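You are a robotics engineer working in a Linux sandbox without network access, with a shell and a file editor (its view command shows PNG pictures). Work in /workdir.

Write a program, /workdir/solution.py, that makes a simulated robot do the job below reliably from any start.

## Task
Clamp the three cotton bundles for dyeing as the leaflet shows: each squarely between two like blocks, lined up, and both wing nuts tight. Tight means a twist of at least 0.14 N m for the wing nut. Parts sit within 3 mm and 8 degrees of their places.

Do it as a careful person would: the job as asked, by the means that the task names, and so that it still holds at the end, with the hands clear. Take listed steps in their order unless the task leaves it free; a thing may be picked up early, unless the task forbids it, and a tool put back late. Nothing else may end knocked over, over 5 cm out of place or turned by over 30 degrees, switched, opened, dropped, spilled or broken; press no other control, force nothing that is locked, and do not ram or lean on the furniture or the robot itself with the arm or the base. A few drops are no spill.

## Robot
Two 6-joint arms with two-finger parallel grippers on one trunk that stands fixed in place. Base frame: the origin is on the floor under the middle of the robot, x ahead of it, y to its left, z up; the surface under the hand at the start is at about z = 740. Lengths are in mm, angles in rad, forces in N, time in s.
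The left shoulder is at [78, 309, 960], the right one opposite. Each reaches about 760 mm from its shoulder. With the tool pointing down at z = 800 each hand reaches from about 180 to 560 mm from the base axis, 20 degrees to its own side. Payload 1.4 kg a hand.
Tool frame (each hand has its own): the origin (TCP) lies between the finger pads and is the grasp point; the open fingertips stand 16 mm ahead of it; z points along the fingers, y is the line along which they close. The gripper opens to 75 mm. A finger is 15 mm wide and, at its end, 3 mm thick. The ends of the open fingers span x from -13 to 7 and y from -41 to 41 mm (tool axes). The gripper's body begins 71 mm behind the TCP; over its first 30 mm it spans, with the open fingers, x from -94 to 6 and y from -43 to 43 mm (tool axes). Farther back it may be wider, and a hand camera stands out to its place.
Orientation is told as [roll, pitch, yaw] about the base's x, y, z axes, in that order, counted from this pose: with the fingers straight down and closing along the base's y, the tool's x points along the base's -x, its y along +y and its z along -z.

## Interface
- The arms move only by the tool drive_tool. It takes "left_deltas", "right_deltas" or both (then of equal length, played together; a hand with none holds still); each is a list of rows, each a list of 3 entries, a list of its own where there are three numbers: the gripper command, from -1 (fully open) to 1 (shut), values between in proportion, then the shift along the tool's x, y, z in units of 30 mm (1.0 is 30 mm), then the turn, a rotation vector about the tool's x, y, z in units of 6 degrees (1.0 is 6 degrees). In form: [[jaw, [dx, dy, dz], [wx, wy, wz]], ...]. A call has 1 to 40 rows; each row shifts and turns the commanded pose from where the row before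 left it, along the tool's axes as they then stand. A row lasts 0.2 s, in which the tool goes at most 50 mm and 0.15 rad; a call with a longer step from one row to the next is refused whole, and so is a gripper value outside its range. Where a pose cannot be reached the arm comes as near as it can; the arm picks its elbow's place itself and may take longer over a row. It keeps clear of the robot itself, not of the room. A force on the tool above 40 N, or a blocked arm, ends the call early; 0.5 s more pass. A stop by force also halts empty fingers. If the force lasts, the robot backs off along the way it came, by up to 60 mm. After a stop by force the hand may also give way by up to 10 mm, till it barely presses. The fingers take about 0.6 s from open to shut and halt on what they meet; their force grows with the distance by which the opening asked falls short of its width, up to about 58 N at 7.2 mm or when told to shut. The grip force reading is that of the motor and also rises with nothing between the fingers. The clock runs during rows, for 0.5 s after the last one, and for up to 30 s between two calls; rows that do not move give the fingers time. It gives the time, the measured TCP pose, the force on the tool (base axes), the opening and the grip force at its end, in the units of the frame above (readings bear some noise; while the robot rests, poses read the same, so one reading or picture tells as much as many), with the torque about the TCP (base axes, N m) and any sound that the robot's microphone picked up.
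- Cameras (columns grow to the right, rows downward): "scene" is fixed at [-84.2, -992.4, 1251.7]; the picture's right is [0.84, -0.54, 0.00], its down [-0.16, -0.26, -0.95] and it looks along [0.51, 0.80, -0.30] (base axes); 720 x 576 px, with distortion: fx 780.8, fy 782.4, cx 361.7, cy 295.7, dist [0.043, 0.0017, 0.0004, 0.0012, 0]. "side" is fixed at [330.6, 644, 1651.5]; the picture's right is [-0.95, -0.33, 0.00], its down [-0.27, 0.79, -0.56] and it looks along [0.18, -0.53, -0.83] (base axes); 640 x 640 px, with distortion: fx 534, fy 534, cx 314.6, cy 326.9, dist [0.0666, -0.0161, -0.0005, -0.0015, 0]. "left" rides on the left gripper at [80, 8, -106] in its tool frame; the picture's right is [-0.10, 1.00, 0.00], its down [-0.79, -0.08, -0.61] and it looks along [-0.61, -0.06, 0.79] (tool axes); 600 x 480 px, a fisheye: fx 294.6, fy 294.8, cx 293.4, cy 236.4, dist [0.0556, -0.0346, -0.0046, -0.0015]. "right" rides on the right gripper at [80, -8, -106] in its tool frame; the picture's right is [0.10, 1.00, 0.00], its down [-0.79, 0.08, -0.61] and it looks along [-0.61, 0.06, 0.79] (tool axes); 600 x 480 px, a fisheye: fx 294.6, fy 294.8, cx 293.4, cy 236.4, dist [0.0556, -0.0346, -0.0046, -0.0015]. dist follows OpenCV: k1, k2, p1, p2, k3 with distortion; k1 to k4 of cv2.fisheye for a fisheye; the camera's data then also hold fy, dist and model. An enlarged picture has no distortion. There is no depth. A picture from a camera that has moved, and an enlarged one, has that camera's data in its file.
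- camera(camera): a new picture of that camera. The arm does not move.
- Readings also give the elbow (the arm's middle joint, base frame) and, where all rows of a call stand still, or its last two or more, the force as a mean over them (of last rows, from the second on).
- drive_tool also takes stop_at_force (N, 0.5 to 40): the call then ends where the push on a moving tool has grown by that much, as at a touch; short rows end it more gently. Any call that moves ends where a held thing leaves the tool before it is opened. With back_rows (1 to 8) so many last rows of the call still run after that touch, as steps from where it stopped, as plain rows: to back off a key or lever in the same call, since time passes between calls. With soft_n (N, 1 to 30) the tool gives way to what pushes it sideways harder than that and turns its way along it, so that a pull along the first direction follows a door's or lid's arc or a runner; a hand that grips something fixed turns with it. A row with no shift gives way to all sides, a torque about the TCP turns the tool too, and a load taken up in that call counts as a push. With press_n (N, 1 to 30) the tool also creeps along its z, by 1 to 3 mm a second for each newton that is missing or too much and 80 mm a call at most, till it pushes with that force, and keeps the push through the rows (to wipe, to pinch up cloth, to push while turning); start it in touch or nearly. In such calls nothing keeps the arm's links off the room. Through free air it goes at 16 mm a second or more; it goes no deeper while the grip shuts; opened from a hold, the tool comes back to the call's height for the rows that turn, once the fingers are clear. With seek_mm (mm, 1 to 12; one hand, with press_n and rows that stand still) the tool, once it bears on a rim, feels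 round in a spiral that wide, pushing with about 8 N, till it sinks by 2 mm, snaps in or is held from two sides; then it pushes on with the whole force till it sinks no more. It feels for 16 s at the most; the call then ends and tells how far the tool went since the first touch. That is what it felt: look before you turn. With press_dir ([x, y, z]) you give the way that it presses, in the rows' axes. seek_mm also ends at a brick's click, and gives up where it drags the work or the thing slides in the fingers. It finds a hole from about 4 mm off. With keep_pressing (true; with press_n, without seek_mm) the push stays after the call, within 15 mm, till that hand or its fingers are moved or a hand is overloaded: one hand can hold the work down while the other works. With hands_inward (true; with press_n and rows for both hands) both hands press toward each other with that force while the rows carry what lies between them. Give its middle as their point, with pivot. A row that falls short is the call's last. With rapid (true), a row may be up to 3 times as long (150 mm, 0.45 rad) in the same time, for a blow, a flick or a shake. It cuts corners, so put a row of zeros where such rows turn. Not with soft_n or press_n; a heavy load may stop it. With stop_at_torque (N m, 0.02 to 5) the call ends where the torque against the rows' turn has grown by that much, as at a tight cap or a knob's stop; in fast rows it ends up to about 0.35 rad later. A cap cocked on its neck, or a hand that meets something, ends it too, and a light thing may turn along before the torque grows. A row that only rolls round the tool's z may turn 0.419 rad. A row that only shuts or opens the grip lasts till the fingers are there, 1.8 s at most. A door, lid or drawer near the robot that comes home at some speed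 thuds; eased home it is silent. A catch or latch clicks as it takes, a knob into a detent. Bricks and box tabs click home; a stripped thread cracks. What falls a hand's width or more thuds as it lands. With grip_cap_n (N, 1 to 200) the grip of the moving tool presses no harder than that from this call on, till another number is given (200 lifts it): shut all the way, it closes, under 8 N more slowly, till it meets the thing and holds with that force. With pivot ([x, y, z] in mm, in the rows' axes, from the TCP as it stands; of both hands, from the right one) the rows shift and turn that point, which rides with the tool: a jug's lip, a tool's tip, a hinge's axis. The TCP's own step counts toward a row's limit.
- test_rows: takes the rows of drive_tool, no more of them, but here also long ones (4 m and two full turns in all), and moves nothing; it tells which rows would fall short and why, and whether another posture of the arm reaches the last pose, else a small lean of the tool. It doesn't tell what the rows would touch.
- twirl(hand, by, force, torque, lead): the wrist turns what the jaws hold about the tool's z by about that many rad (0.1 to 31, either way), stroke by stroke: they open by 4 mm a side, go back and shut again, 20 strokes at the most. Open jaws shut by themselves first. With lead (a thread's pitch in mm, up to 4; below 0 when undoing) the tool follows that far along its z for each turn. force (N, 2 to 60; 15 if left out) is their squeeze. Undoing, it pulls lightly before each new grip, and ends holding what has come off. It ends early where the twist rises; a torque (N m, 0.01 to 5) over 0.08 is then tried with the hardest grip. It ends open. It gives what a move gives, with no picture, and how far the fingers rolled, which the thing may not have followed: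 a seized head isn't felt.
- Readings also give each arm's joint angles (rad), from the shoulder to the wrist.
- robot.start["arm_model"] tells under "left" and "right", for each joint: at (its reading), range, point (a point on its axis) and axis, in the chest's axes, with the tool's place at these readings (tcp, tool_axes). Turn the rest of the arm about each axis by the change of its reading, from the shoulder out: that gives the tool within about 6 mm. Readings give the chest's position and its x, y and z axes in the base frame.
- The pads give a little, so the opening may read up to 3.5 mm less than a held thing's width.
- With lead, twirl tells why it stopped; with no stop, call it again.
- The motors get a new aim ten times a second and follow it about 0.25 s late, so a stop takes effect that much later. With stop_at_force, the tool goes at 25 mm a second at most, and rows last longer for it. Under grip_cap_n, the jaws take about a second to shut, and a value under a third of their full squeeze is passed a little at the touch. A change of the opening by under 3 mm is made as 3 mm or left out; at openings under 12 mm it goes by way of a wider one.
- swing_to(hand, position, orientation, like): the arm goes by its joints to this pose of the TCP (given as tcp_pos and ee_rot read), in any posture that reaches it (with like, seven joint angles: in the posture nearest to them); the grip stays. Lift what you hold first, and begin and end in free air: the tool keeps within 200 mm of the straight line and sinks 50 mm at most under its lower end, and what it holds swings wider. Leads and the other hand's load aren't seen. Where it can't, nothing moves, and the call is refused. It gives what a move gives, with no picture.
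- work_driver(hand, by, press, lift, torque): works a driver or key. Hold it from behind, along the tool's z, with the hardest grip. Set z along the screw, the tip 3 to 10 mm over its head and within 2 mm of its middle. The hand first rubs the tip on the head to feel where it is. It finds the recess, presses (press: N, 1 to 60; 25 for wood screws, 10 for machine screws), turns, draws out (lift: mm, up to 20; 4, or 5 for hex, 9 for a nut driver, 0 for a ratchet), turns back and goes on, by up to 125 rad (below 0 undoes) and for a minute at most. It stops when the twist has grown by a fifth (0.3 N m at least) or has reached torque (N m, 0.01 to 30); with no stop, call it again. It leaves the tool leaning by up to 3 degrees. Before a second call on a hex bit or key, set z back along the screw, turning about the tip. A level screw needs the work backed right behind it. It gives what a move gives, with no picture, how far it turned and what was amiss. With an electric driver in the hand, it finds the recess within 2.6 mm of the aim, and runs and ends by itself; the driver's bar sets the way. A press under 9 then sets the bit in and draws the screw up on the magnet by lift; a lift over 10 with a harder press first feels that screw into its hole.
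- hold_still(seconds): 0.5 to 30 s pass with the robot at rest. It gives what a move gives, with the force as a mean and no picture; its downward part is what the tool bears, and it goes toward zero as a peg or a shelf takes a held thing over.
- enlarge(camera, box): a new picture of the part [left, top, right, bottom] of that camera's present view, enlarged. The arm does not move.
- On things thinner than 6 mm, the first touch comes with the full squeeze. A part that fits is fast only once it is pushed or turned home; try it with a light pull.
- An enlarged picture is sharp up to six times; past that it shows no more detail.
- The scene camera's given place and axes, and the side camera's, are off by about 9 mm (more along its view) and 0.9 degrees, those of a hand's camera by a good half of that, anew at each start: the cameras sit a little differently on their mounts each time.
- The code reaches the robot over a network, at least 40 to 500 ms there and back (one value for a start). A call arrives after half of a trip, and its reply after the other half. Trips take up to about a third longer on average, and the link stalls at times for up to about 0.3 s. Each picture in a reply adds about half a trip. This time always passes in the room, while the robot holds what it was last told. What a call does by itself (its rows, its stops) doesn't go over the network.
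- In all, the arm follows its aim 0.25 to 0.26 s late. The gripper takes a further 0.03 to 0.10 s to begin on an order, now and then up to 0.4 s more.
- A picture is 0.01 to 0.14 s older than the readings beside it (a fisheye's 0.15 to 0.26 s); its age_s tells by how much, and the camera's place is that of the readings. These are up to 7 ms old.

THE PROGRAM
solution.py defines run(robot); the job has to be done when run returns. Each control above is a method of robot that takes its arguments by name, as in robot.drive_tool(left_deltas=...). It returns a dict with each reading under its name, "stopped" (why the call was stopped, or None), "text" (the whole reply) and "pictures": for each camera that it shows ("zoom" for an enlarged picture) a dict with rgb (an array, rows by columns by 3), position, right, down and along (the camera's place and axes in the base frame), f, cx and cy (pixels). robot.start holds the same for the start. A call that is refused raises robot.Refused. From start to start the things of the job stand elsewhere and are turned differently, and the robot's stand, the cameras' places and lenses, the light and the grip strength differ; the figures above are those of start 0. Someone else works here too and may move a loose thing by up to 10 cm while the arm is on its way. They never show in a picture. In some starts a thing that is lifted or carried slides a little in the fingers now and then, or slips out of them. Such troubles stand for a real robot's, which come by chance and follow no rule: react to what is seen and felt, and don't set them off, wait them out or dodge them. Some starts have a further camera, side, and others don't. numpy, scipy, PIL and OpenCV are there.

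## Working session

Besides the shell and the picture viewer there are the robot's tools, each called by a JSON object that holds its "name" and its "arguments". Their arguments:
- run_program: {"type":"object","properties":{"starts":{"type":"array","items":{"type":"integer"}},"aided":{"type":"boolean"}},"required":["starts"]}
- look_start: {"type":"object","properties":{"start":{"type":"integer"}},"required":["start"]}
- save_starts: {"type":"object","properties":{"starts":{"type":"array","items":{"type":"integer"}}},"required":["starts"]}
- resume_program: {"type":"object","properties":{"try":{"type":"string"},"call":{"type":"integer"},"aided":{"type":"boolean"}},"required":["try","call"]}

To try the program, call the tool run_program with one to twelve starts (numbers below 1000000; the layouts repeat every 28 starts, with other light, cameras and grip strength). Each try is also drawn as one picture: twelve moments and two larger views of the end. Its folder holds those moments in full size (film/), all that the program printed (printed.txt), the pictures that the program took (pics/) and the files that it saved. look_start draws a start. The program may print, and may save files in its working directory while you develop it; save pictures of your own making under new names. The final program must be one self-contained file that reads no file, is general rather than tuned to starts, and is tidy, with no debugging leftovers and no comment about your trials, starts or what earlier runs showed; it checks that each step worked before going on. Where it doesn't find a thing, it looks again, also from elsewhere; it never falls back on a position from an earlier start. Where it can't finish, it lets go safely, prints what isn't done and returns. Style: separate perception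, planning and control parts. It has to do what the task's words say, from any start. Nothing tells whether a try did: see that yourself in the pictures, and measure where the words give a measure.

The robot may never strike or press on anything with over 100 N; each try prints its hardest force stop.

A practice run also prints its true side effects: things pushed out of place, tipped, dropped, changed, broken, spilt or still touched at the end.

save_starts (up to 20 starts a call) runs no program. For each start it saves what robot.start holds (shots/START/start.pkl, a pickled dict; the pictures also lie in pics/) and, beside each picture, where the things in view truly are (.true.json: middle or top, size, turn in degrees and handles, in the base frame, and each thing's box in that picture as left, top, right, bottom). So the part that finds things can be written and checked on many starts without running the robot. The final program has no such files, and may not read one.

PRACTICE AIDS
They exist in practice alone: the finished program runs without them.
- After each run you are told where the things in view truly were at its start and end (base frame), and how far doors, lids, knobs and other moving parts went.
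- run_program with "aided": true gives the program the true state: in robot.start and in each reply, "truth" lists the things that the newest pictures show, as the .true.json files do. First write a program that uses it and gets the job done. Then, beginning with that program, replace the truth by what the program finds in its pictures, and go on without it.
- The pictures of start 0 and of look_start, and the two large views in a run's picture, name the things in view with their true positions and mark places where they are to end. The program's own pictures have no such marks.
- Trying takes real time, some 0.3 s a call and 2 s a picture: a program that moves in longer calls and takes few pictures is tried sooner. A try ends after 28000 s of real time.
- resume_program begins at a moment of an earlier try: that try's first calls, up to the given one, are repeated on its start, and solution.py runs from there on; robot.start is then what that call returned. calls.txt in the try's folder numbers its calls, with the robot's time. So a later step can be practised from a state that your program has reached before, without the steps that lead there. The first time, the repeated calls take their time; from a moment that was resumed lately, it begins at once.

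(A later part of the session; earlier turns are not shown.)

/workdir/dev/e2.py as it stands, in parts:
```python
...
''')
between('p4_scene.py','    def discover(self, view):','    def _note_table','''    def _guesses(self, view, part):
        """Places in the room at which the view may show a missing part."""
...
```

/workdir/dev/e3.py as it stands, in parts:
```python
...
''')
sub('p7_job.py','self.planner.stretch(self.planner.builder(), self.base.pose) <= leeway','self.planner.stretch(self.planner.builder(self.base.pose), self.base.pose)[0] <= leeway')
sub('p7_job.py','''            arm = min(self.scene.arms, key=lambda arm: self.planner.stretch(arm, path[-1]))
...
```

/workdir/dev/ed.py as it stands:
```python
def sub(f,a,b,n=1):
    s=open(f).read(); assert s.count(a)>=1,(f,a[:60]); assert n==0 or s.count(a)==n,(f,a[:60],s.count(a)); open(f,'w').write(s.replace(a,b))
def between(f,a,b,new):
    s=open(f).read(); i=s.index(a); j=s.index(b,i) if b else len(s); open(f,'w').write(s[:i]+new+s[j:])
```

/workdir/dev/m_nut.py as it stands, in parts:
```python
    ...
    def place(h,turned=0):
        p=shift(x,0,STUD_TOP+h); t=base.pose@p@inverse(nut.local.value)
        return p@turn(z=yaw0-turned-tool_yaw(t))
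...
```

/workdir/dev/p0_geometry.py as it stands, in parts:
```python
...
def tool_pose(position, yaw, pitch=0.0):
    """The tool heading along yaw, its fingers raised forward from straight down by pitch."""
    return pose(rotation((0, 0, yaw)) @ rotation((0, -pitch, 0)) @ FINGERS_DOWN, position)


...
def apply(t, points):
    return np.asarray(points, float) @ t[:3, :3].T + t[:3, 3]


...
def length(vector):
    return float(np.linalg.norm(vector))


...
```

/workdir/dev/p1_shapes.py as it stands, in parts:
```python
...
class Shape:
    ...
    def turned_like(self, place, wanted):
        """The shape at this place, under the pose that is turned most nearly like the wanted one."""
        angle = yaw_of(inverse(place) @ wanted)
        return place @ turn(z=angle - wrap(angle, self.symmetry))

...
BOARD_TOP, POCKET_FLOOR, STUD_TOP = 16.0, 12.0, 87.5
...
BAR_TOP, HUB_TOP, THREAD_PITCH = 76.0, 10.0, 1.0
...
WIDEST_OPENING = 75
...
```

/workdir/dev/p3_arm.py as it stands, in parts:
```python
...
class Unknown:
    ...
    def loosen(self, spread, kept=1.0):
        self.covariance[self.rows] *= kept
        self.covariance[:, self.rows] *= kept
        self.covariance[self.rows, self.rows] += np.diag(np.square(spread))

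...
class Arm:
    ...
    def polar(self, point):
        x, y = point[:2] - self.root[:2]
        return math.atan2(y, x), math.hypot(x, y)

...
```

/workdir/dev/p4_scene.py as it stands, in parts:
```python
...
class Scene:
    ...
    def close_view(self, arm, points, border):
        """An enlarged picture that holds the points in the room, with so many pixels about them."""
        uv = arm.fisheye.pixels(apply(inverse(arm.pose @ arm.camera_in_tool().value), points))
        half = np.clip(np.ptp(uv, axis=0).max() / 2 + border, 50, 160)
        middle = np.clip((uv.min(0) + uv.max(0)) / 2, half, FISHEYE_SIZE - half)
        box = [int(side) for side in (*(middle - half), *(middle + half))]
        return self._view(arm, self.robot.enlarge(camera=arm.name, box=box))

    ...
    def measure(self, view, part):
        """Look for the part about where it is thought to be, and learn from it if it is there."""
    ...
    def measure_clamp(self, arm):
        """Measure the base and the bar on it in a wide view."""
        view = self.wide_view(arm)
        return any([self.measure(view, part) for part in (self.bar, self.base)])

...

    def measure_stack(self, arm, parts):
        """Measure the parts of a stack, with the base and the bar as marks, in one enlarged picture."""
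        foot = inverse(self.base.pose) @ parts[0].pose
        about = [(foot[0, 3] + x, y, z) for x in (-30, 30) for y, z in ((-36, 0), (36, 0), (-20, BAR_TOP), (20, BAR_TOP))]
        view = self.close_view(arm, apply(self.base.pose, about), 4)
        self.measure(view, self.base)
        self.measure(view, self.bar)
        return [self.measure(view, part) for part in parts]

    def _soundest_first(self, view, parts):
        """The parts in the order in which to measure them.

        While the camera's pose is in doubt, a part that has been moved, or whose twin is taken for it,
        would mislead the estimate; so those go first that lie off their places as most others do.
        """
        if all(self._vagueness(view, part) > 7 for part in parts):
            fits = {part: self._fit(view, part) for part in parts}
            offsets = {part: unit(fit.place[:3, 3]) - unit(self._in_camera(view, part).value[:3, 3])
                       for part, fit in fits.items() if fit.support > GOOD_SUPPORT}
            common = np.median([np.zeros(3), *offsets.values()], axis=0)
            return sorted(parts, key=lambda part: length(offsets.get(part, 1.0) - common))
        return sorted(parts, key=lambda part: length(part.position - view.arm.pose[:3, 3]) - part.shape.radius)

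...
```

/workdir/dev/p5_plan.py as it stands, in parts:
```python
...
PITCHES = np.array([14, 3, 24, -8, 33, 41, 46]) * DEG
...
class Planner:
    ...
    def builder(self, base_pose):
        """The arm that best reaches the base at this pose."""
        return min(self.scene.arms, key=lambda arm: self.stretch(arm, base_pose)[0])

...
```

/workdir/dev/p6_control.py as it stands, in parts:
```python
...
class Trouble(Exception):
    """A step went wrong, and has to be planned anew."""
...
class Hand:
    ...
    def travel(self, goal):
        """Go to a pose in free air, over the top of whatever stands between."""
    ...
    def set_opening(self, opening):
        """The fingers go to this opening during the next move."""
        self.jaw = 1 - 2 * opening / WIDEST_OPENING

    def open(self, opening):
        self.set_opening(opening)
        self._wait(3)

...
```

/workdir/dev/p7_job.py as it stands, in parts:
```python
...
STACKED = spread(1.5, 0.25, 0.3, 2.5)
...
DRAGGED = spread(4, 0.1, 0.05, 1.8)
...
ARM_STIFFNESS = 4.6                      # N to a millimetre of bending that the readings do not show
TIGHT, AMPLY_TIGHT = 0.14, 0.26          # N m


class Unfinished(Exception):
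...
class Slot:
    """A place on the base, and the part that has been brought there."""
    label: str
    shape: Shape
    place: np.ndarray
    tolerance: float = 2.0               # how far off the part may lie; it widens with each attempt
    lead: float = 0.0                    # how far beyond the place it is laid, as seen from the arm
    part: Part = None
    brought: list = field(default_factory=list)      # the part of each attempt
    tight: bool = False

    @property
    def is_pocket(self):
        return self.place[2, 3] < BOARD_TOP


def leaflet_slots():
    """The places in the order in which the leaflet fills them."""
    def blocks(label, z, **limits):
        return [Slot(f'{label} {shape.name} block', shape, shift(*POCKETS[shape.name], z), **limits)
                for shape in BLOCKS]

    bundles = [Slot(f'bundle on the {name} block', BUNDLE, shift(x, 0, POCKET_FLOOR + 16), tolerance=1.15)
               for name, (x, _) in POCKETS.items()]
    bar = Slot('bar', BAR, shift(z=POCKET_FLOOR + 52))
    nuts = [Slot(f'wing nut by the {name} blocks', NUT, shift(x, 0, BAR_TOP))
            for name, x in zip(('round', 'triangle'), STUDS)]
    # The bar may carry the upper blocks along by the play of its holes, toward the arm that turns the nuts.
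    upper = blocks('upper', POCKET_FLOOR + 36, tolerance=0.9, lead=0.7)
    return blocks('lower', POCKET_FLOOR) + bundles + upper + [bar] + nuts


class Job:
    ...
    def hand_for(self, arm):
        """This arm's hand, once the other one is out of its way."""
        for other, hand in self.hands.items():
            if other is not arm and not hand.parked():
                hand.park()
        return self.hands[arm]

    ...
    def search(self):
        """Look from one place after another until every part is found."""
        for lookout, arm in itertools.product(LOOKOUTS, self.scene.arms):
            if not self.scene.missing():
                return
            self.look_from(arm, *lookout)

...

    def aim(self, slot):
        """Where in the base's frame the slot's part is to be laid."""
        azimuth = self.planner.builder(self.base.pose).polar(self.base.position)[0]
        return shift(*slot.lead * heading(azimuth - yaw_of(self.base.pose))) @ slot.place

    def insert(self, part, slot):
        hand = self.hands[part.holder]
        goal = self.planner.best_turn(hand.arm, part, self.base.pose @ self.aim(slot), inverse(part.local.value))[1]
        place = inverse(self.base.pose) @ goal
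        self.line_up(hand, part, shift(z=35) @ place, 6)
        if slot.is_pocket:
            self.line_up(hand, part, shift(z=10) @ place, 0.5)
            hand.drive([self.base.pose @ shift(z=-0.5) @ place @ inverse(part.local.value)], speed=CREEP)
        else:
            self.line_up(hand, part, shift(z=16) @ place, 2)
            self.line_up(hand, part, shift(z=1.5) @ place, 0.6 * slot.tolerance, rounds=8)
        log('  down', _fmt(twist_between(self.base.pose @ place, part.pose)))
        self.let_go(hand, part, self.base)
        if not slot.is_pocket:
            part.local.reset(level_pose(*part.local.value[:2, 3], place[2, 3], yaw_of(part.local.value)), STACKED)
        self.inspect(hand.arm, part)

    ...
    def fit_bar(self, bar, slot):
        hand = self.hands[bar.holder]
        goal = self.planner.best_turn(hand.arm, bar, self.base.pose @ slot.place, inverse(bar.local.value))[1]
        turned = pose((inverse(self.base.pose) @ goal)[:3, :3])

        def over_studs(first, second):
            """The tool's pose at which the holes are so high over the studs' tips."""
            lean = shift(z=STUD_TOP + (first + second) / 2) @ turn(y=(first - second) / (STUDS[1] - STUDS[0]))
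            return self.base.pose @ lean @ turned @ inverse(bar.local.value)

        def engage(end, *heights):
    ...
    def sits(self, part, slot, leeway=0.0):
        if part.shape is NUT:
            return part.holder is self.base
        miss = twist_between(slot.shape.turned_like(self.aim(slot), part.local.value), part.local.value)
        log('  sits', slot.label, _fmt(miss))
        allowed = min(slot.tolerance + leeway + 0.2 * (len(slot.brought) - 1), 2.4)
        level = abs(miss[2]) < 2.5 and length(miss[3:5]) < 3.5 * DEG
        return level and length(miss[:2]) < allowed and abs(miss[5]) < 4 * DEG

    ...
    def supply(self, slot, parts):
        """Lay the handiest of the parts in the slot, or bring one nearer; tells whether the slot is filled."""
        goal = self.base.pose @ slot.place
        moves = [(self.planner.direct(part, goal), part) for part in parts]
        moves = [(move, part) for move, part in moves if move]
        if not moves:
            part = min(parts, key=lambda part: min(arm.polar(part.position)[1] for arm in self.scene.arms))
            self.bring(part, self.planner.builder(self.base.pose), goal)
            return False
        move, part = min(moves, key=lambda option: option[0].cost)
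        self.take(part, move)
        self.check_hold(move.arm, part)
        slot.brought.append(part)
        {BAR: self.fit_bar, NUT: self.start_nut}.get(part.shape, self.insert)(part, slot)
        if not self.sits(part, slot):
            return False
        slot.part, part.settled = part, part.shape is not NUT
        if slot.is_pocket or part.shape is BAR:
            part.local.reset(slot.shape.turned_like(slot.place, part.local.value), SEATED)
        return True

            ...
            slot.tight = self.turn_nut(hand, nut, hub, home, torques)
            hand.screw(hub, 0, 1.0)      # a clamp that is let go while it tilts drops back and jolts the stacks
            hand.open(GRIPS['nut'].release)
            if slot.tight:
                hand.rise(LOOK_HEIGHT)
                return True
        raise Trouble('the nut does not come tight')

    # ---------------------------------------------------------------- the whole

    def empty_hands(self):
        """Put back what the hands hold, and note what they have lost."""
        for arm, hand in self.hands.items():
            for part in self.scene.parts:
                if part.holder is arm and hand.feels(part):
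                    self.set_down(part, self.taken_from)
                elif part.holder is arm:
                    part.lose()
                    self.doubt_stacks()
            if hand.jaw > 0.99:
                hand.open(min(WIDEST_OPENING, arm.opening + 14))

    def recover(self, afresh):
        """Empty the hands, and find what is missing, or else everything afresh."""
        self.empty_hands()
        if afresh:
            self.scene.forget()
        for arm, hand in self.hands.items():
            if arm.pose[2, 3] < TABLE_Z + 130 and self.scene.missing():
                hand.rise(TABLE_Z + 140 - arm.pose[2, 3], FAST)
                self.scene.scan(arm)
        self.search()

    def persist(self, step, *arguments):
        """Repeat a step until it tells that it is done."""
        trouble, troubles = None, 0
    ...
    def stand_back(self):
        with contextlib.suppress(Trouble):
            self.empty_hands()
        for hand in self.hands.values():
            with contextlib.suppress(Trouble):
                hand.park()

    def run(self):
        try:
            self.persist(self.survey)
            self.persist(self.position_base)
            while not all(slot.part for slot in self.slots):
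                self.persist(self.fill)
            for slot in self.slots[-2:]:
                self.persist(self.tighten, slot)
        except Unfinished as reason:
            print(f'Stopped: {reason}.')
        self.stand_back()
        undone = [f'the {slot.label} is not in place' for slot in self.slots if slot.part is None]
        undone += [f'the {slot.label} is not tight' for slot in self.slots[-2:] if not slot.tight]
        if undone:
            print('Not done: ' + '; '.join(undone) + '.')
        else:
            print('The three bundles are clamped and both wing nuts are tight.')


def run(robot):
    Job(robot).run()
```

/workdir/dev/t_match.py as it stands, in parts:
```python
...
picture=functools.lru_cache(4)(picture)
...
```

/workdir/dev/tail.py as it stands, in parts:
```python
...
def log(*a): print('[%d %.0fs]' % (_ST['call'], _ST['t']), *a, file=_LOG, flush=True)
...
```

{"name": "resume_program", "arguments": {"try": "073_start290", "call": 516, "aided": true}}

```text
start 290: the program ran to its end; ended at 1788 s after 395 calls; force stops 0; side effects: none; picture: runs/081_start290/film.png
truly, at the start (base frame, mm): dye clamp base middle [456.0, 288.0, 784.0], turned 136.0 degrees; round resist block middle [439.0, 466.0, 748.0], turned 171.0 degrees; round resist block middle [632.0, 566.0, 748.0], turned -55.0 degrees; folded cotton bundle middle [513.0, 8.0, 750.0], turned -91.0 degrees; square resist block middle [434.0, 554.0, 748.0], turned -80.0 degrees; square resist block middle [566.0, 652.0, 748.0], turned -119.0 degrees; folded cotton bundle middle [601.0, -49.0, 750.0], turned -118.0 degrees; triangle resist block middle [522.0, 540.0, 748.0], turned -85.0 degrees; triangle resist block middle [547.0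, 462.0, 748.0], turned -94.0 degrees; folded cotton bundle middle [420.0, -217.0, 750.0], turned 93.0 degrees; clamp bar middle [662.0, 233.0, 746.0], turned -91.0 degrees; wing nut middle [384.0, 70.0, 750.0], turned 154.0 degrees; wing nut middle [420.0, -79.0, 750.0], turned -73.0 degrees
truly, at the end (base frame, mm): dye clamp base middle [448.0, 303.0, 784.0], turned 128.0 degrees; round resist block middle [494.0, 243.0, 760.0], turned 30.0 degrees; round resist block middle [493.0, 243.0, 796.0], turned -70.0 degrees; folded cotton bundle middle [494.0, 243.0, 778.0], turned -142.0 degrees; square resist block middle [448.0, 303.0, 760.0], turned -53.0 degrees; square resist block middle [449.0, 302.0, 796.0], turned -142.0 degrees; folded cotton bundle middle [401.0, 363.0, 778.0], turned -142.0 degrees; triangle resist block middle [411.0, 364.0, 760.0], turned -112.0 degrees; triangle resist block middle [411.0, 362.0, 796.0], turned -112.0 degrees; folded cotton bundle middle [448.0, 303.0, 778.0], turned 128.0 degrees; clamp bar middle [448.0, 304.0, 810.0], turned -52.0 degrees; wing nut middle [369.0, 406.0, 826.0], turned -54.0 degrees; wing nut middle [528.0, 200.0, 826.0], turned -29.0 degrees
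ro(0 1|-0) sq(0 0|-1) tr(0 -1|-0) bu(0 1|0) bu(0 0|0) bu(0 0|0) ro(1 1|-0) sq(-1 -0|0) tr(-1 -0|-0) ba(1 -1|0) nu(-0 0|826) nu(-0 -1|826)
calls 911 sim 1785.9 cpu 116 missing []
```

```bash
cd /workdir/dev; cat > t_obs.py <<'E'
import sys,re,glob
f=glob.glob('../runs/%s*/log.txt'%sys.argv[1])[0]
row=[]
for l in open(f):
    m=re.search(r'OBS (\S+)\s+step \((.*?)\|(.*?)\)',l)
    if m:
        t=[float(x) for x in m[2].split()]; r=[float(x) for x in m[3].split()]
        row.append('%s z%+.1f r%+.1f p%+.1f y%+.1f'%(m[1][:4],t[2],*r))
        if m[1] in('released','done','again'): print(' | '.join(row)); row=[]
    elif 'VERDICT' in l or 'TROUBLE' in l or 'twist' in l: print(l.strip()[:170])
E
python t_obs.py 081
```

```text
firs z+2.3 r-0.2 p+0.3 y-1.9 | agai z-0.0 r+0.0 p-0.0 y+0.1
[523 979s] VERDICT ro(1 1|0) sq(1 1|-1) tr(1 0|-0) bu(1 1|0) bu(1 1|0) bu(1 1|0) ro(1 1|-0) sq(-1 1|0) tr(-1 1|-0) ba(1 -1|0) nu(-0 -0|832) nu(1 1|832)
grip z+1.4 r-0.0 p+0.2 y-1.1 | turn z+0.7 r+0.2 p+0.1 y-0.9 | righ z-0.0 r-0.0 p+0.0 y-0.2 | rele z-0.0 r-0.0 p-0.0 y+0.0
grip z+0.1 r+0.0 p+0.0 y+0.0 | turn z+0.1 r-0.0 p+0.0 y-0.1 | righ z+0.0 r+0.0 p-0.0 y-0.0 | rele z-0.0 r-0.0 p+0.0 y-0.1
grip z-0.3 r-0.0 p-0.1 y+0.6 | turn z+0.0 r+0.0 p+0.0 y-0.1 | righ z-0.0 r+0.0 p-0.0 y+0.1 | rele z-0.0 r-0.0 p-0.0 y+0.0
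grip z-0.4 r-0.1 p-0.1 y+0.4 | turn z+0.3 r+0.2 p-0.0 y+0.0 | righ z-0.2 r-0.2 p+0.0 y-0.1 | rele z+0.0 r-0.0 p+0.0 y-0.0
grip z-0.5 r-0.1 p-0.1 y+0.6 | turn z+0.2 r+0.2 p+0.0 y-0.1 | righ z-0.2 r-0.2 p+0.0 y+0.0 | rele z+0.0 r-0.0 p+0.0 y-0.0
grip z-0.5 r-0.1 p-0.1 y+0.5 | turn z+0.4 r+0.5 p+0.0 y-0.2 | righ z-0.0 r-0.0 p-0.0 y+0.0 | rele z-0.3 r-0.4 p+0.0 y+0.0
grip z-0.4 r+0.0 p-0.1 y+0.5 | turn z+0.1 r-0.0 p+0.0 y-0.4 | righ z-0.0 r+0.0 p-0.0 y+0.0 | rele z+0.0 r-0.0 p+0.0 y+0.0
grip z-0.2 r+0.1 p-0.0 y+0.2 | turn z+0.2 r+0.4 p-0.0 y+0.2 | righ z-0.3 r-0.4 p+0.0 y-0.0 | rele z+0.0 r-0.0 p+0.0 y-0.0
grip z-0.1 r+0.1 p+0.0 y-0.1 | turn z-0.3 r-0.0 p-0.1 y+0.4 | righ z-0.0 r-0.0 p-0.0 y-0.0 | rele z-0.0 r+0.0 p+0.0 y-0.0
grip z+0.2 r-0.0 p+0.0 y-0.2 | turn z-0.6 r+0.2 p-0.1 y+0.7 | righ z-0.0 r-0.1 p+0.0 y-0.0 | rele z+0.0 r+0.1 p+0.0 y-0.0
[682 1331s]   twist 0.10 along 0.3
grip z+0.3 r-0.2 p+0.1 y-0.2 | turn z-0.2 r-0.1 p-0.1 y+0.3 | righ z-0.2 r+0.1 p-0.0 y+0.1 | rele z+0.1 r-0.1 p+0.0 y-0.0
[695 1354s]   twist 0.11 along 0.1
[697 1357s]   twist 0.19 along -0.1
[699 1360s]   twist 0.17 along 0.2
[701 1364s]   twist 0.20 along 0.0
[703 1367s]   twist 0.23 along 0.2
[705 1370s]   twist 0.23 along 0.2
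[707 1374s]   twist 0.45 along 1.4
grip z+0.2 r+0.1 p+0.1 y-0.4 | turn z-0.0 r-0.1 p-0.0 y-0.7 | righ z-0.0 r+0.0 p-0.0 y+0.0 | rele z+0.1 r-0.0 p+0.0 y-0.0
done z-0.1 r+0.0 p-0.0 y+0.1
[715 1384s] VERDICT ro(-0 -0|-0) sq(0 0|-1) tr(0 0|-0) bu(-0 -0|0) bu(0 0|0) bu(0 2|0) ro(-0 -0|-0) sq(-1 -0|0) tr(-2 1|1) ba(0 -1|0) nu(-0 -1|826) nu(-0 0|832)
[716 1384s] VERDICT ro(-0 -0|-0) sq(0 0|-1) tr(0 0|-0) bu(-0 -0|0) bu(0 0|0) bu(0 2|0) ro(-0 -0|-0) sq(-1 -0|0) tr(-2 1|1) ba(0 -1|0) nu(-0 -1|826) nu(-0 0|832)
grip z+0.5 r-0.0 p-0.0 y-0.1 | turn z+0.2 r-0.0 p+0.0 y+0.5 | righ z-0.1 r+0.0 p-0.0 y-0.0 | rele z+0.1 r-0.0 p+0.0 y-0.0
grip z-0.1 r-0.0 p-0.0 y+0.0 | turn z-0.0 r+0.1 p-0.0 y-0.2 | righ z-0.1 r+0.1 p-0.0 y+0.1 | rele z+0.0 r-0.1 p+0.0 y-0.1
grip z-0.1 r-0.0 p-0.0 y+0.2 | turn z-0.1 r+0.0 p-0.0 y+0.1 | righ z-0.0 r-0.0 p+0.0 y-0.0 | rele z+0.0 r+0.0 p-0.0 y+0.0
grip z+0.1 r-0.0 p+0.0 y-0.1 | turn z+0.1 r+0.3 p-0.0 y-0.4 | righ z-0.3 r-0.3 p+0.0 y-0.1 | rele z+0.1 r-0.0 p+0.0 y-0.1
grip z-0.0 r+0.1 p+0.0 y-0.1 | turn z-0.0 r+0.0 p-0.0 y+0.4 | righ z-0.2 r-0.0 p-0.0 y+0.1 | rele z+0.1 r+0.0 p+0.0 y-0.0
grip z+0.1 r-0.0 p+0.0 y+0.1 | turn z+0.1 r+0.2 p+0.0 y-0.6 | righ z-0.3 r-0.2 p+0.0 y+0.0 | rele z+0.1 r+0.0 p+0.0 y-0.0
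grip z-0.1 r+0.0 p-0.0 y+0.0 | turn z+0.0 r-0.0 p+0.0 y+0.1 | righ z-0.0 r-0.0 p-0.0 y+0.0 | rele z-0.1 r+0.1 p-0.0 y+0.1
grip z+0.1 r-0.0 p+0.0 y-0.1 | turn z-0.3 r+0.1 p-0.1 y+0.2 | righ z+0.2 r+0.1 p+0.1 y-0.3 | rele z-0.1 r-0.1 p+0.0 y-0.0
grip z-0.1 r+0.1 p-0.0 y+0.1 | turn z+0.1 r+0.0 p+0.0 y+0.1 | righ z-0.0 r-0.0 p+0.0 y-0.0 | rele z+0.0 r-0.0 p-0.0 y+0.0
grip z-0.0 r-0.0 p+0.0 y+0.1 | turn z+0.0 r+0.1 p+0.0 y-0.0 | righ z+0.0 r-0.0 p+0.0 y-0.2 | rele z-0.1 r+0.0 p-0.0 y+0.2
grip z+0.0 r-0.2 p+0.0 y-0.0 | turn z+0.1 r+0.2 p+0.0 y-0.2 | righ z-0.1 r-0.1 p+0.0 y-0.0 | rele z+0.0 r-0.0 p-0.0 y-0.0
[890 1758s]   twist 0.09 along 0.1
[892 1761s]   twist 0.15 along 0.2
[894 1764s]   twist 0.14 along 0.2
[896 1767s]   twist 0.19 along 0.4
[898 1770s]   twist 0.19 along 0.5
[900 1773s]   twist 0.21 along 0.5
[902 1776s]   twist 0.27 along 0.6
grip z-0.1 r-0.1 p-0.0 y+0.1 | turn z-0.2 r+0.1 p-0.0 y-0.4 | righ z-0.1 r-0.0 p-0.0 y+0.1 | rele z+0.4 r+0.0 p+0.1 y-0.4
done z-0.3 r+0.0 p-0.1 y+0.3
[910 1786s] VERDICT ro(0 1|-0) sq(0 0|-1) tr(0 -1|-0) bu(0 1|0) bu(0 0|0) bu(0 0|0) ro(1 1|-0) sq(-1 -0|0) tr(-1 -0|-0) ba(1 -1|0) nu(-0 0|826) nu(-0 -1|826)
[911 1786s] VERDICT ro(0 1|-0) sq(0 0|-1) tr(0 -1|-0) bu(0 1|0) bu(0 0|0) bu(0 0|0) ro(1 1|-0) sq(-1 -0|0) tr(-1 -0|-0) ba(1 -1|0) nu(-0 0|826) nu(-0 -1|826)
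```

```bash
cd /workdir/dev; export OMP_NUM_THREADS=1 OPENBLAS_NUM_THREADS=1; python - <<'E'
from ed import *
sub('p7_job.py', '''    lead: float = 0.0                    # how far beyond the place it is laid, as seen from the arm
''', '')
sub('p7_job.py', '''    # The bar may carry the upper blocks along by the play of its holes, toward the arm that turns the nuts.
    upper = blocks('upper', POCKET_FLOOR + 36, tolerance=0.9, lead=0.7)
''', '''    upper = blocks('upper', POCKET_FLOOR + 36, tolerance=0.9)
''')
between('p7_job.py', '    def aim(self, slot):', '    def insert(self', '')
sub('p7_job.py', 'self.base.pose @ self.aim(slot)', 'self.base.pose @ slot.place')
sub('p7_job.py', 'slot.shape.turned_like(self.aim(slot), part.local.value)', 'slot.shape.turned_like(slot.place, part.local.value)')
between('p4_scene.py', '    def measure_stack(self', '    def _soundest_first', '''    def measure_clamped(self, arm, part):
        """Measure a part under the bar, with the base and the bar as marks, in one enlarged picture."""
        section = ((-36, 0), (36, 0), (-20, BAR_TOP), (20, BAR_TOP))
        about = [(part.local.value[0, 3] + x, y, z) for x in (-30, 30) for y, z in section]
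        view = self.close_view(arm, apply(self.base.pose, about), 4)
        return [self.measure(view, each) for each in (self.base, self.bar, part)][-1]

''')
sub('p7_job.py', '''    # ---------------------------------------------------------------- the whole

''', '''    # ---------------------------------------------------------------- the whole

    def check_bundles(self):
        """Measure the clamped bundles; one that has shifted too far counts as not in place."""
        hand = self.hand_for(self.planner.builder(self.base.pose))
        hand.set_opening(WIDEST_OPENING)
        for slot in (slot for slot in self.slots[3:6] if slot.part):
            above = slot.part.position + (0, 0, 105)
            hand.travel(tool_pose(above, hand.arm.polar(above)[0], PITCHES[1]))
            self.base.local.loosen(DRAGGED)
            slot.part.local.loosen(STACKED)
            self.scene.measure_clamp(hand.arm)
            if not self.scene.measure_clamped(hand.arm, slot.part):
                raise Trouble(f'the {slot.label} is not seen under the bar')
            log('  clamped', slot.label, (slot.part.local.value - slot.place)[:2, 3])
            if length((slot.part.local.value - slot.place)[:2, 3]) > MOST_OFFSET:
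                slot.part = None
        return True

''')
sub('p7_job.py', '''                self.persist(self.tighten, slot)
''', '''                self.persist(self.tighten, slot)
            self.persist(self.check_bundles)
''')
sub('p7_job.py', '''TIGHT, AMPLY_TIGHT = 0.14, 0.26          # N m
''', '''TIGHT, AMPLY_TIGHT = 0.14, 0.26          # N m
MOST_OFFSET = 3.0                        # of a part from its place
''')
E
cat tail.py; cat build.py
```

```text
# ---------------------------------------------------------------- development only
import pickle as _pickle, time as _time, traceback as _tb
np.set_printoptions(precision=1, suppress=True, linewidth=200)
_LOG = open('log.txt', 'w'); _FITS = []; _TRUTHS = []; _TRACE = []; _ST = dict(call=0, truth=None, t=0)
def log(*a): print('[%d %.0fs]' % (_ST['call'], _ST['t']), *a, file=_LOG, flush=True)
def _fmt(t): return '(%.1f %.1f %.1f|%.1f %.1f %.1f)' % (*t[:3], *(t[3:] / DEG))
def _abs(p): return '(%.1f %.1f %.1f yaw %.1f tilt %.1f)' % (*p[:3, 3], yaw_of(p) / DEG, tilt_of(p) / DEG)
class _Proxy:
    def __init__(s, robot): s._r = robot; s.start = robot.start; s.Refused = robot.Refused
    def __getattr__(s, name):
        def call(**k):
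            _ST['call'] += 1
            try: r = getattr(s._r, name)(**k)
            except Exception as e: log('REFUSED', name, e); raise
            if r.get('truth'): _ST['truth'] = r['truth']
            if 'time' in r: _ST['t'] = r['time']
            _TRACE.append((_ST['call'], name, {a: b for a, b in r.items() if a not in ('pictures', 'text')}, list(r.get('pictures', {})), {a: b for a, b in k.items() if 'deltas' not in a}))
            if name not in ('camera', 'enlarge'):
                h = 'left' if 'left_deltas' in k or k.get('hand') == 'left' else 'right'
                o = {a: b for a, b in k.items() if 'deltas' not in a}
                log(name, h, len(k.get(h + '_deltas', [])), o or '', r.get(h + '_tcp_pos'), 'F', r.get(h + '_mean force') or r.get(h + '_force'), 'T', r.get(h + '_wrist_torque'), 'w', r.get(h + '_grip_width'), r.get(h + '_gripper_force'), 'J', ' '.join('%.2f' % x for x in r.get(h + '_joint angles') or r.get(h + '_joint_angles') or []), r['stopped'] or '',
                    *[l for l in r['text'].split('\n') if (':' not in l[:26] and 'joints allow' not in l) or 'sound' in l.lower() or 'heard' in l.lower()][:3])
            return r
        return call
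def _true(part):
    T = _ST['truth']
    if not T: return None
    if isinstance(T, dict): T = T['things']
    c = [t for t in T if part.shape.name in t['name'].split()]
    if not c: return None
    t = min(c, key=lambda t: length(np.array(t['centre']) - part.position - (0, 0, part.shape.height / 2)))
    z = t['foot_top_z'][0] if not t.get('tilt') or part.shape is BASE else t['centre'][2] - part.shape.height / 2
    return level_pose(*(np.array(t['centre']) - 6.25 * ('triangle' in t['name']) * heading((t['yaw'] + 90) * DEG))[:2], z, t['yaw'] * DEG), t.get('tilt', 0)
def _err(job, part):
    t = _true(part)
    if t is None: return ''
    d = part.position - t[0][:3, 3]; out = 'err %s %.1f' % (d, wrap(yaw_of(part.pose) - yaw_of(t[0]), part.shape.symmetry) / DEG)
    b = _true(job.base)
    if b is not None and part is not job.base and part.holder is not None:
        a = inverse(job.base.pose) @ part.pose; c = inverse(b[0]) @ t[0]
        out = 'onbase est %s true %s %s' % (_abs(a), _abs(c), t[1])
    return out
_match = match
def match(view, shape, expected, doubt):
    fit = _match(view, shape, expected, doubt)
    nm = lambda s: s.name if s.name != 'finger' else round(np.abs(s.corners[:, 1]).min() * 2)
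    _FITS.append(dict(call=getattr(view, 'call', 0), shape=nm(shape), expected=expected, doubt=doubt, screens=[(nm(s), p, m) for s, p, m in view.screens], place=fit.place, support=fit.support, shown=fit.shown))
    return fit
def _wrap(cls, name, after):
    f = getattr(cls, name)
    def g(self, *a, **k):
        r = f(self, *a, **k); after(self, r, *a); return r
    setattr(cls, name, g)
_wrap(Scene, '_view', lambda s, v, *a: setattr(v, 'call', _ST['call']))
def _m(tag):
    def after(s, ok, view, part, *a):
        f = _FITS[-1]
        log(' ', tag, '#%d' % (len(_FITS) - 1), part.shape.name, s.parts.index(part), 'OK' if ok else 'FAIL', 'sup %.2f shown %.2f d %.0f' % (f['support'], f['shown'], length(f['place'][:3, 3])), _fmt(twist_between(f['expected'], f['place'])), _err(s, part) if ok else '')
    return after
_wrap(Scene, 'measure', _m('measure')); _wrap(Scene, '_adopt', _m('adopt'))
_wrap(Scene, 'calibrate_camera', lambda s, ok, arm: log('calibrate', arm.calibrated, '%.2f' % max(f['support'] for f in _FITS[-7:]), _fmt(twist_between(np.eye(4), arm.mount.value))))
def _state(job):
    s = job.scene; H = [None, s.base] + s.arms
    return dict(cov=s.estimate.covariance.copy(), values=[u.value for u in s.estimate.unknowns], parts=[(H.index(p.holder), p.found) for p in s.parts], table=s.table_outline, depth=s.table_depth,
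                arms=[(a.read, a.lens, a.opening, job.hands[a].jaw) for a in s.arms], slots=[s.parts.index(x.part) if x.part else None for x in getattr(job, 'slots', [])],
                lenses={a.name: {k: v for k, v in job.scene.robot.start['pictures'][a.name].items() if k != 'rgb'} for a in s.arms}, call=_ST['call'])
def _restore(job, st):
    s = job.scene; H = [None, s.base] + s.arms
    s.estimate.covariance[:] = st['cov']; s.table_outline = st['table']; s.table_depth = st.get('depth', 660)
    for u, v in zip(s.estimate.unknowns, st['values']): u.value = v
    for p, (h, f) in zip(s.parts, st['parts']): p.holder, p.found = H[h], f
    for a, (r, l, o, j) in zip(s.arms, st['arms']): a.read, a.lens, a.opening, job.hands[a].jaw = r, l, o, j
    for x, i in zip(getattr(job, 'slots', []), st['slots']):
        x.part = None if i is None else s.parts[i]
        if x.part:
            x.part.settled = x.shape is not NUT
            if x.is_pocket: x.part.local.reset(x.shape.turned_like(x.place, x.part.local.value), SEATED)
def checkpoint(job, tag):
    _pickle.dump(_state(job), open('state_%04d.pkl' % _ST['call'], 'wb')); log('CHECKPOINT', tag)
def report(job):
    for a in job.scene.arms: log(a.name, 'errors', a.errors.value[:12] / DEG, a.errors.value[12:])
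    for i, p in enumerate(job.scene.parts): log(i, p.shape.name, _abs(p.pose) if p.found else 'MISSING')
def _trace(name):
    if not hasattr(Job, name): return
    f = getattr(Job, name)
    def g(self, *a, **k):
        d = lambda x: '%s%d' % (x.shape.name, self.scene.parts.index(x)) if isinstance(x, Part) else getattr(x, 'label', None) or (x.arm.name if hasattr(x, 'arm') else '')
        if name in ('fit_bar', 'start_nut', 'tighten'): verdict(self, self.scene.robot, False)
        if name in CHECKPOINTS: checkpoint(self, name + ' ' + ' '.join(map(d, a)))
        else: log('>', name, *map(d, a))
        try: return f(self, *a, **k)
        except Trouble as e: log('TROUBLE in', name, e); raise
    setattr(Job, name, g)
CHECKPOINTS = ['fill', 'slide_base', 'tighten', 'draw_in']
for _n in CHECKPOINTS + ['survey', 'review', 'supply', 'take', 'set_down', 'recover', 'bring', 'insert', 'start_nut', 'fit_bar']: _trace(_n)
def verdict(job, px, show=True):
    """True errors of the parts on the base, from the practice aid."""
    if not _ST['truth']: return
    T = px.camera(camera='scene').get('truth'); T = T['things'] if isinstance(T, dict) else T
    b = [t for t in T if 'base' in t['name'].split()][0]; B = level_pose(*b['centre'][:2], TABLE_Z, b['yaw'] * DEG)
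    e = job.base.pose; dy = wrap(yaw_of(e) - yaw_of(B), math.pi)
    def centroid(t):
        c = np.array(t['centre'], float)
        return c - 6.25 * heading((t['yaw'] + 90) * DEG) if 'triangle' in t['name'] else c
    B = level_pose(*b['centre'][:2], TABLE_Z, yaw_of(e) - dy); out = []
    for s in job.slots:
        c = [(t, apply(inverse(B), centroid(t)) - s.place[:3, 3] - (0, 0, s.shape.height / 2)) for t in T if s.shape.name in t['name'].split()]
        if not c or s.part is None: continue
        t, d = min(c, key=lambda o: length(o[1]))
        out.append('%s(%.0f %.0f|%.0f)' % (s.shape.name[:2], d[0], d[1], wrap(t['yaw'] * DEG - yaw_of(B), s.shape.symmetry) / DEG if s.shape is not NUT else t['centre'][2]))
        if show: log('true', s.label, d, 'est', _fmt(twist_between(s.shape.turned_like(s.place, s.part.local.value), s.part.local.value)))
    log('VERDICT', *out); _TRUTHS.append((_ST['call'], T)); _pickle.dump(_TRUTHS, open('truths.pkl', 'wb'))
    if show: print(*out)
RESUME = None; MAIN = None
def run(robot):
    px = _Proxy(robot); t0 = _time.process_time()
    if RESUME:
        st = _pickle.loads(__import__('base64').b64decode(RESUME)); _ST['call'] = st['call']
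        px.start = dict(robot.start, pictures={k: dict(v, rgb=np.zeros((480, 600, 3))) for k, v in st['lenses'].items()})
    job = Job(px)
    if RESUME: _restore(job, st)
    try: MAIN(job) if MAIN else job.run()
    except Exception: log(_tb.format_exc()); print(_tb.format_exc().strip().split("\n")[-1])
    report(job); checkpoint(job, 'end')
    try: verdict(job, px)
    except Exception: log(_tb.format_exc())
    _pickle.dump(_FITS, open('fits.pkl', 'wb')); _pickle.dump(_TRACE, open('trace.pkl', 'wb'))
    print('calls', _ST['call'], 'sim', _ST['t'], 'cpu %.0f' % (_time.process_time() - t0), 'missing', [p.shape.name for p in job.scene.parts if not p.found])
"""build.py [final] [main=FILE] [resume=STATE.pkl]"""
import glob,sys,base64,os
d=os.path.dirname(os.path.abspath(__file__)); a=dict((x.split('=')+[1])[:2] for x in sys.argv[1:])
s=''.join(open(f).read() for f in sorted(glob.glob(d+'/p[0-9]_*.py')))
import re
s=re.sub(r'\n{4,}','\n\n\n',s)
if 'final' in a:
    s=re.sub(r'(?m)^ +log\(.*\n','',s); assert not re.search(r'\b(_fmt|_abs|_err|log)\(',s.replace('math.log(',''))
if 'final' not in a:
    s+=open(d+'/tail.py').read()
    if 'resume' in a: s+='RESUME = %r\n'%base64.b64encode(open(a['resume'],'rb').read()).decode()
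    if 'main' in a: s+=open(a['main']).read()+'\nMAIN = main\n'
compile(s,'solution.py','exec'); open(d+'/../solution.py','w').write(s); print(len(s.split('\n')),'lines')
```

```bash
cd /workdir/dev; export OMP_NUM_THREADS=1 OPENBLAS_NUM_THREADS=1; python - <<'E'
from ed import *
sub('p7_job.py', '''    def run(self):
        try:
''', '''    def run(self):
        undone = []
        try:
''')
sub('p7_job.py', '''            print(f'Stopped: {reason}.')
        self.stand_back()
        undone = [f''', '''            undone.append(str(reason))
        self.stand_back()
        undone += [f''')
E
python build.py final && cp ../solution.py ../solution_082.py; python build.py
```

```text
2408 lines
2547 lines
```

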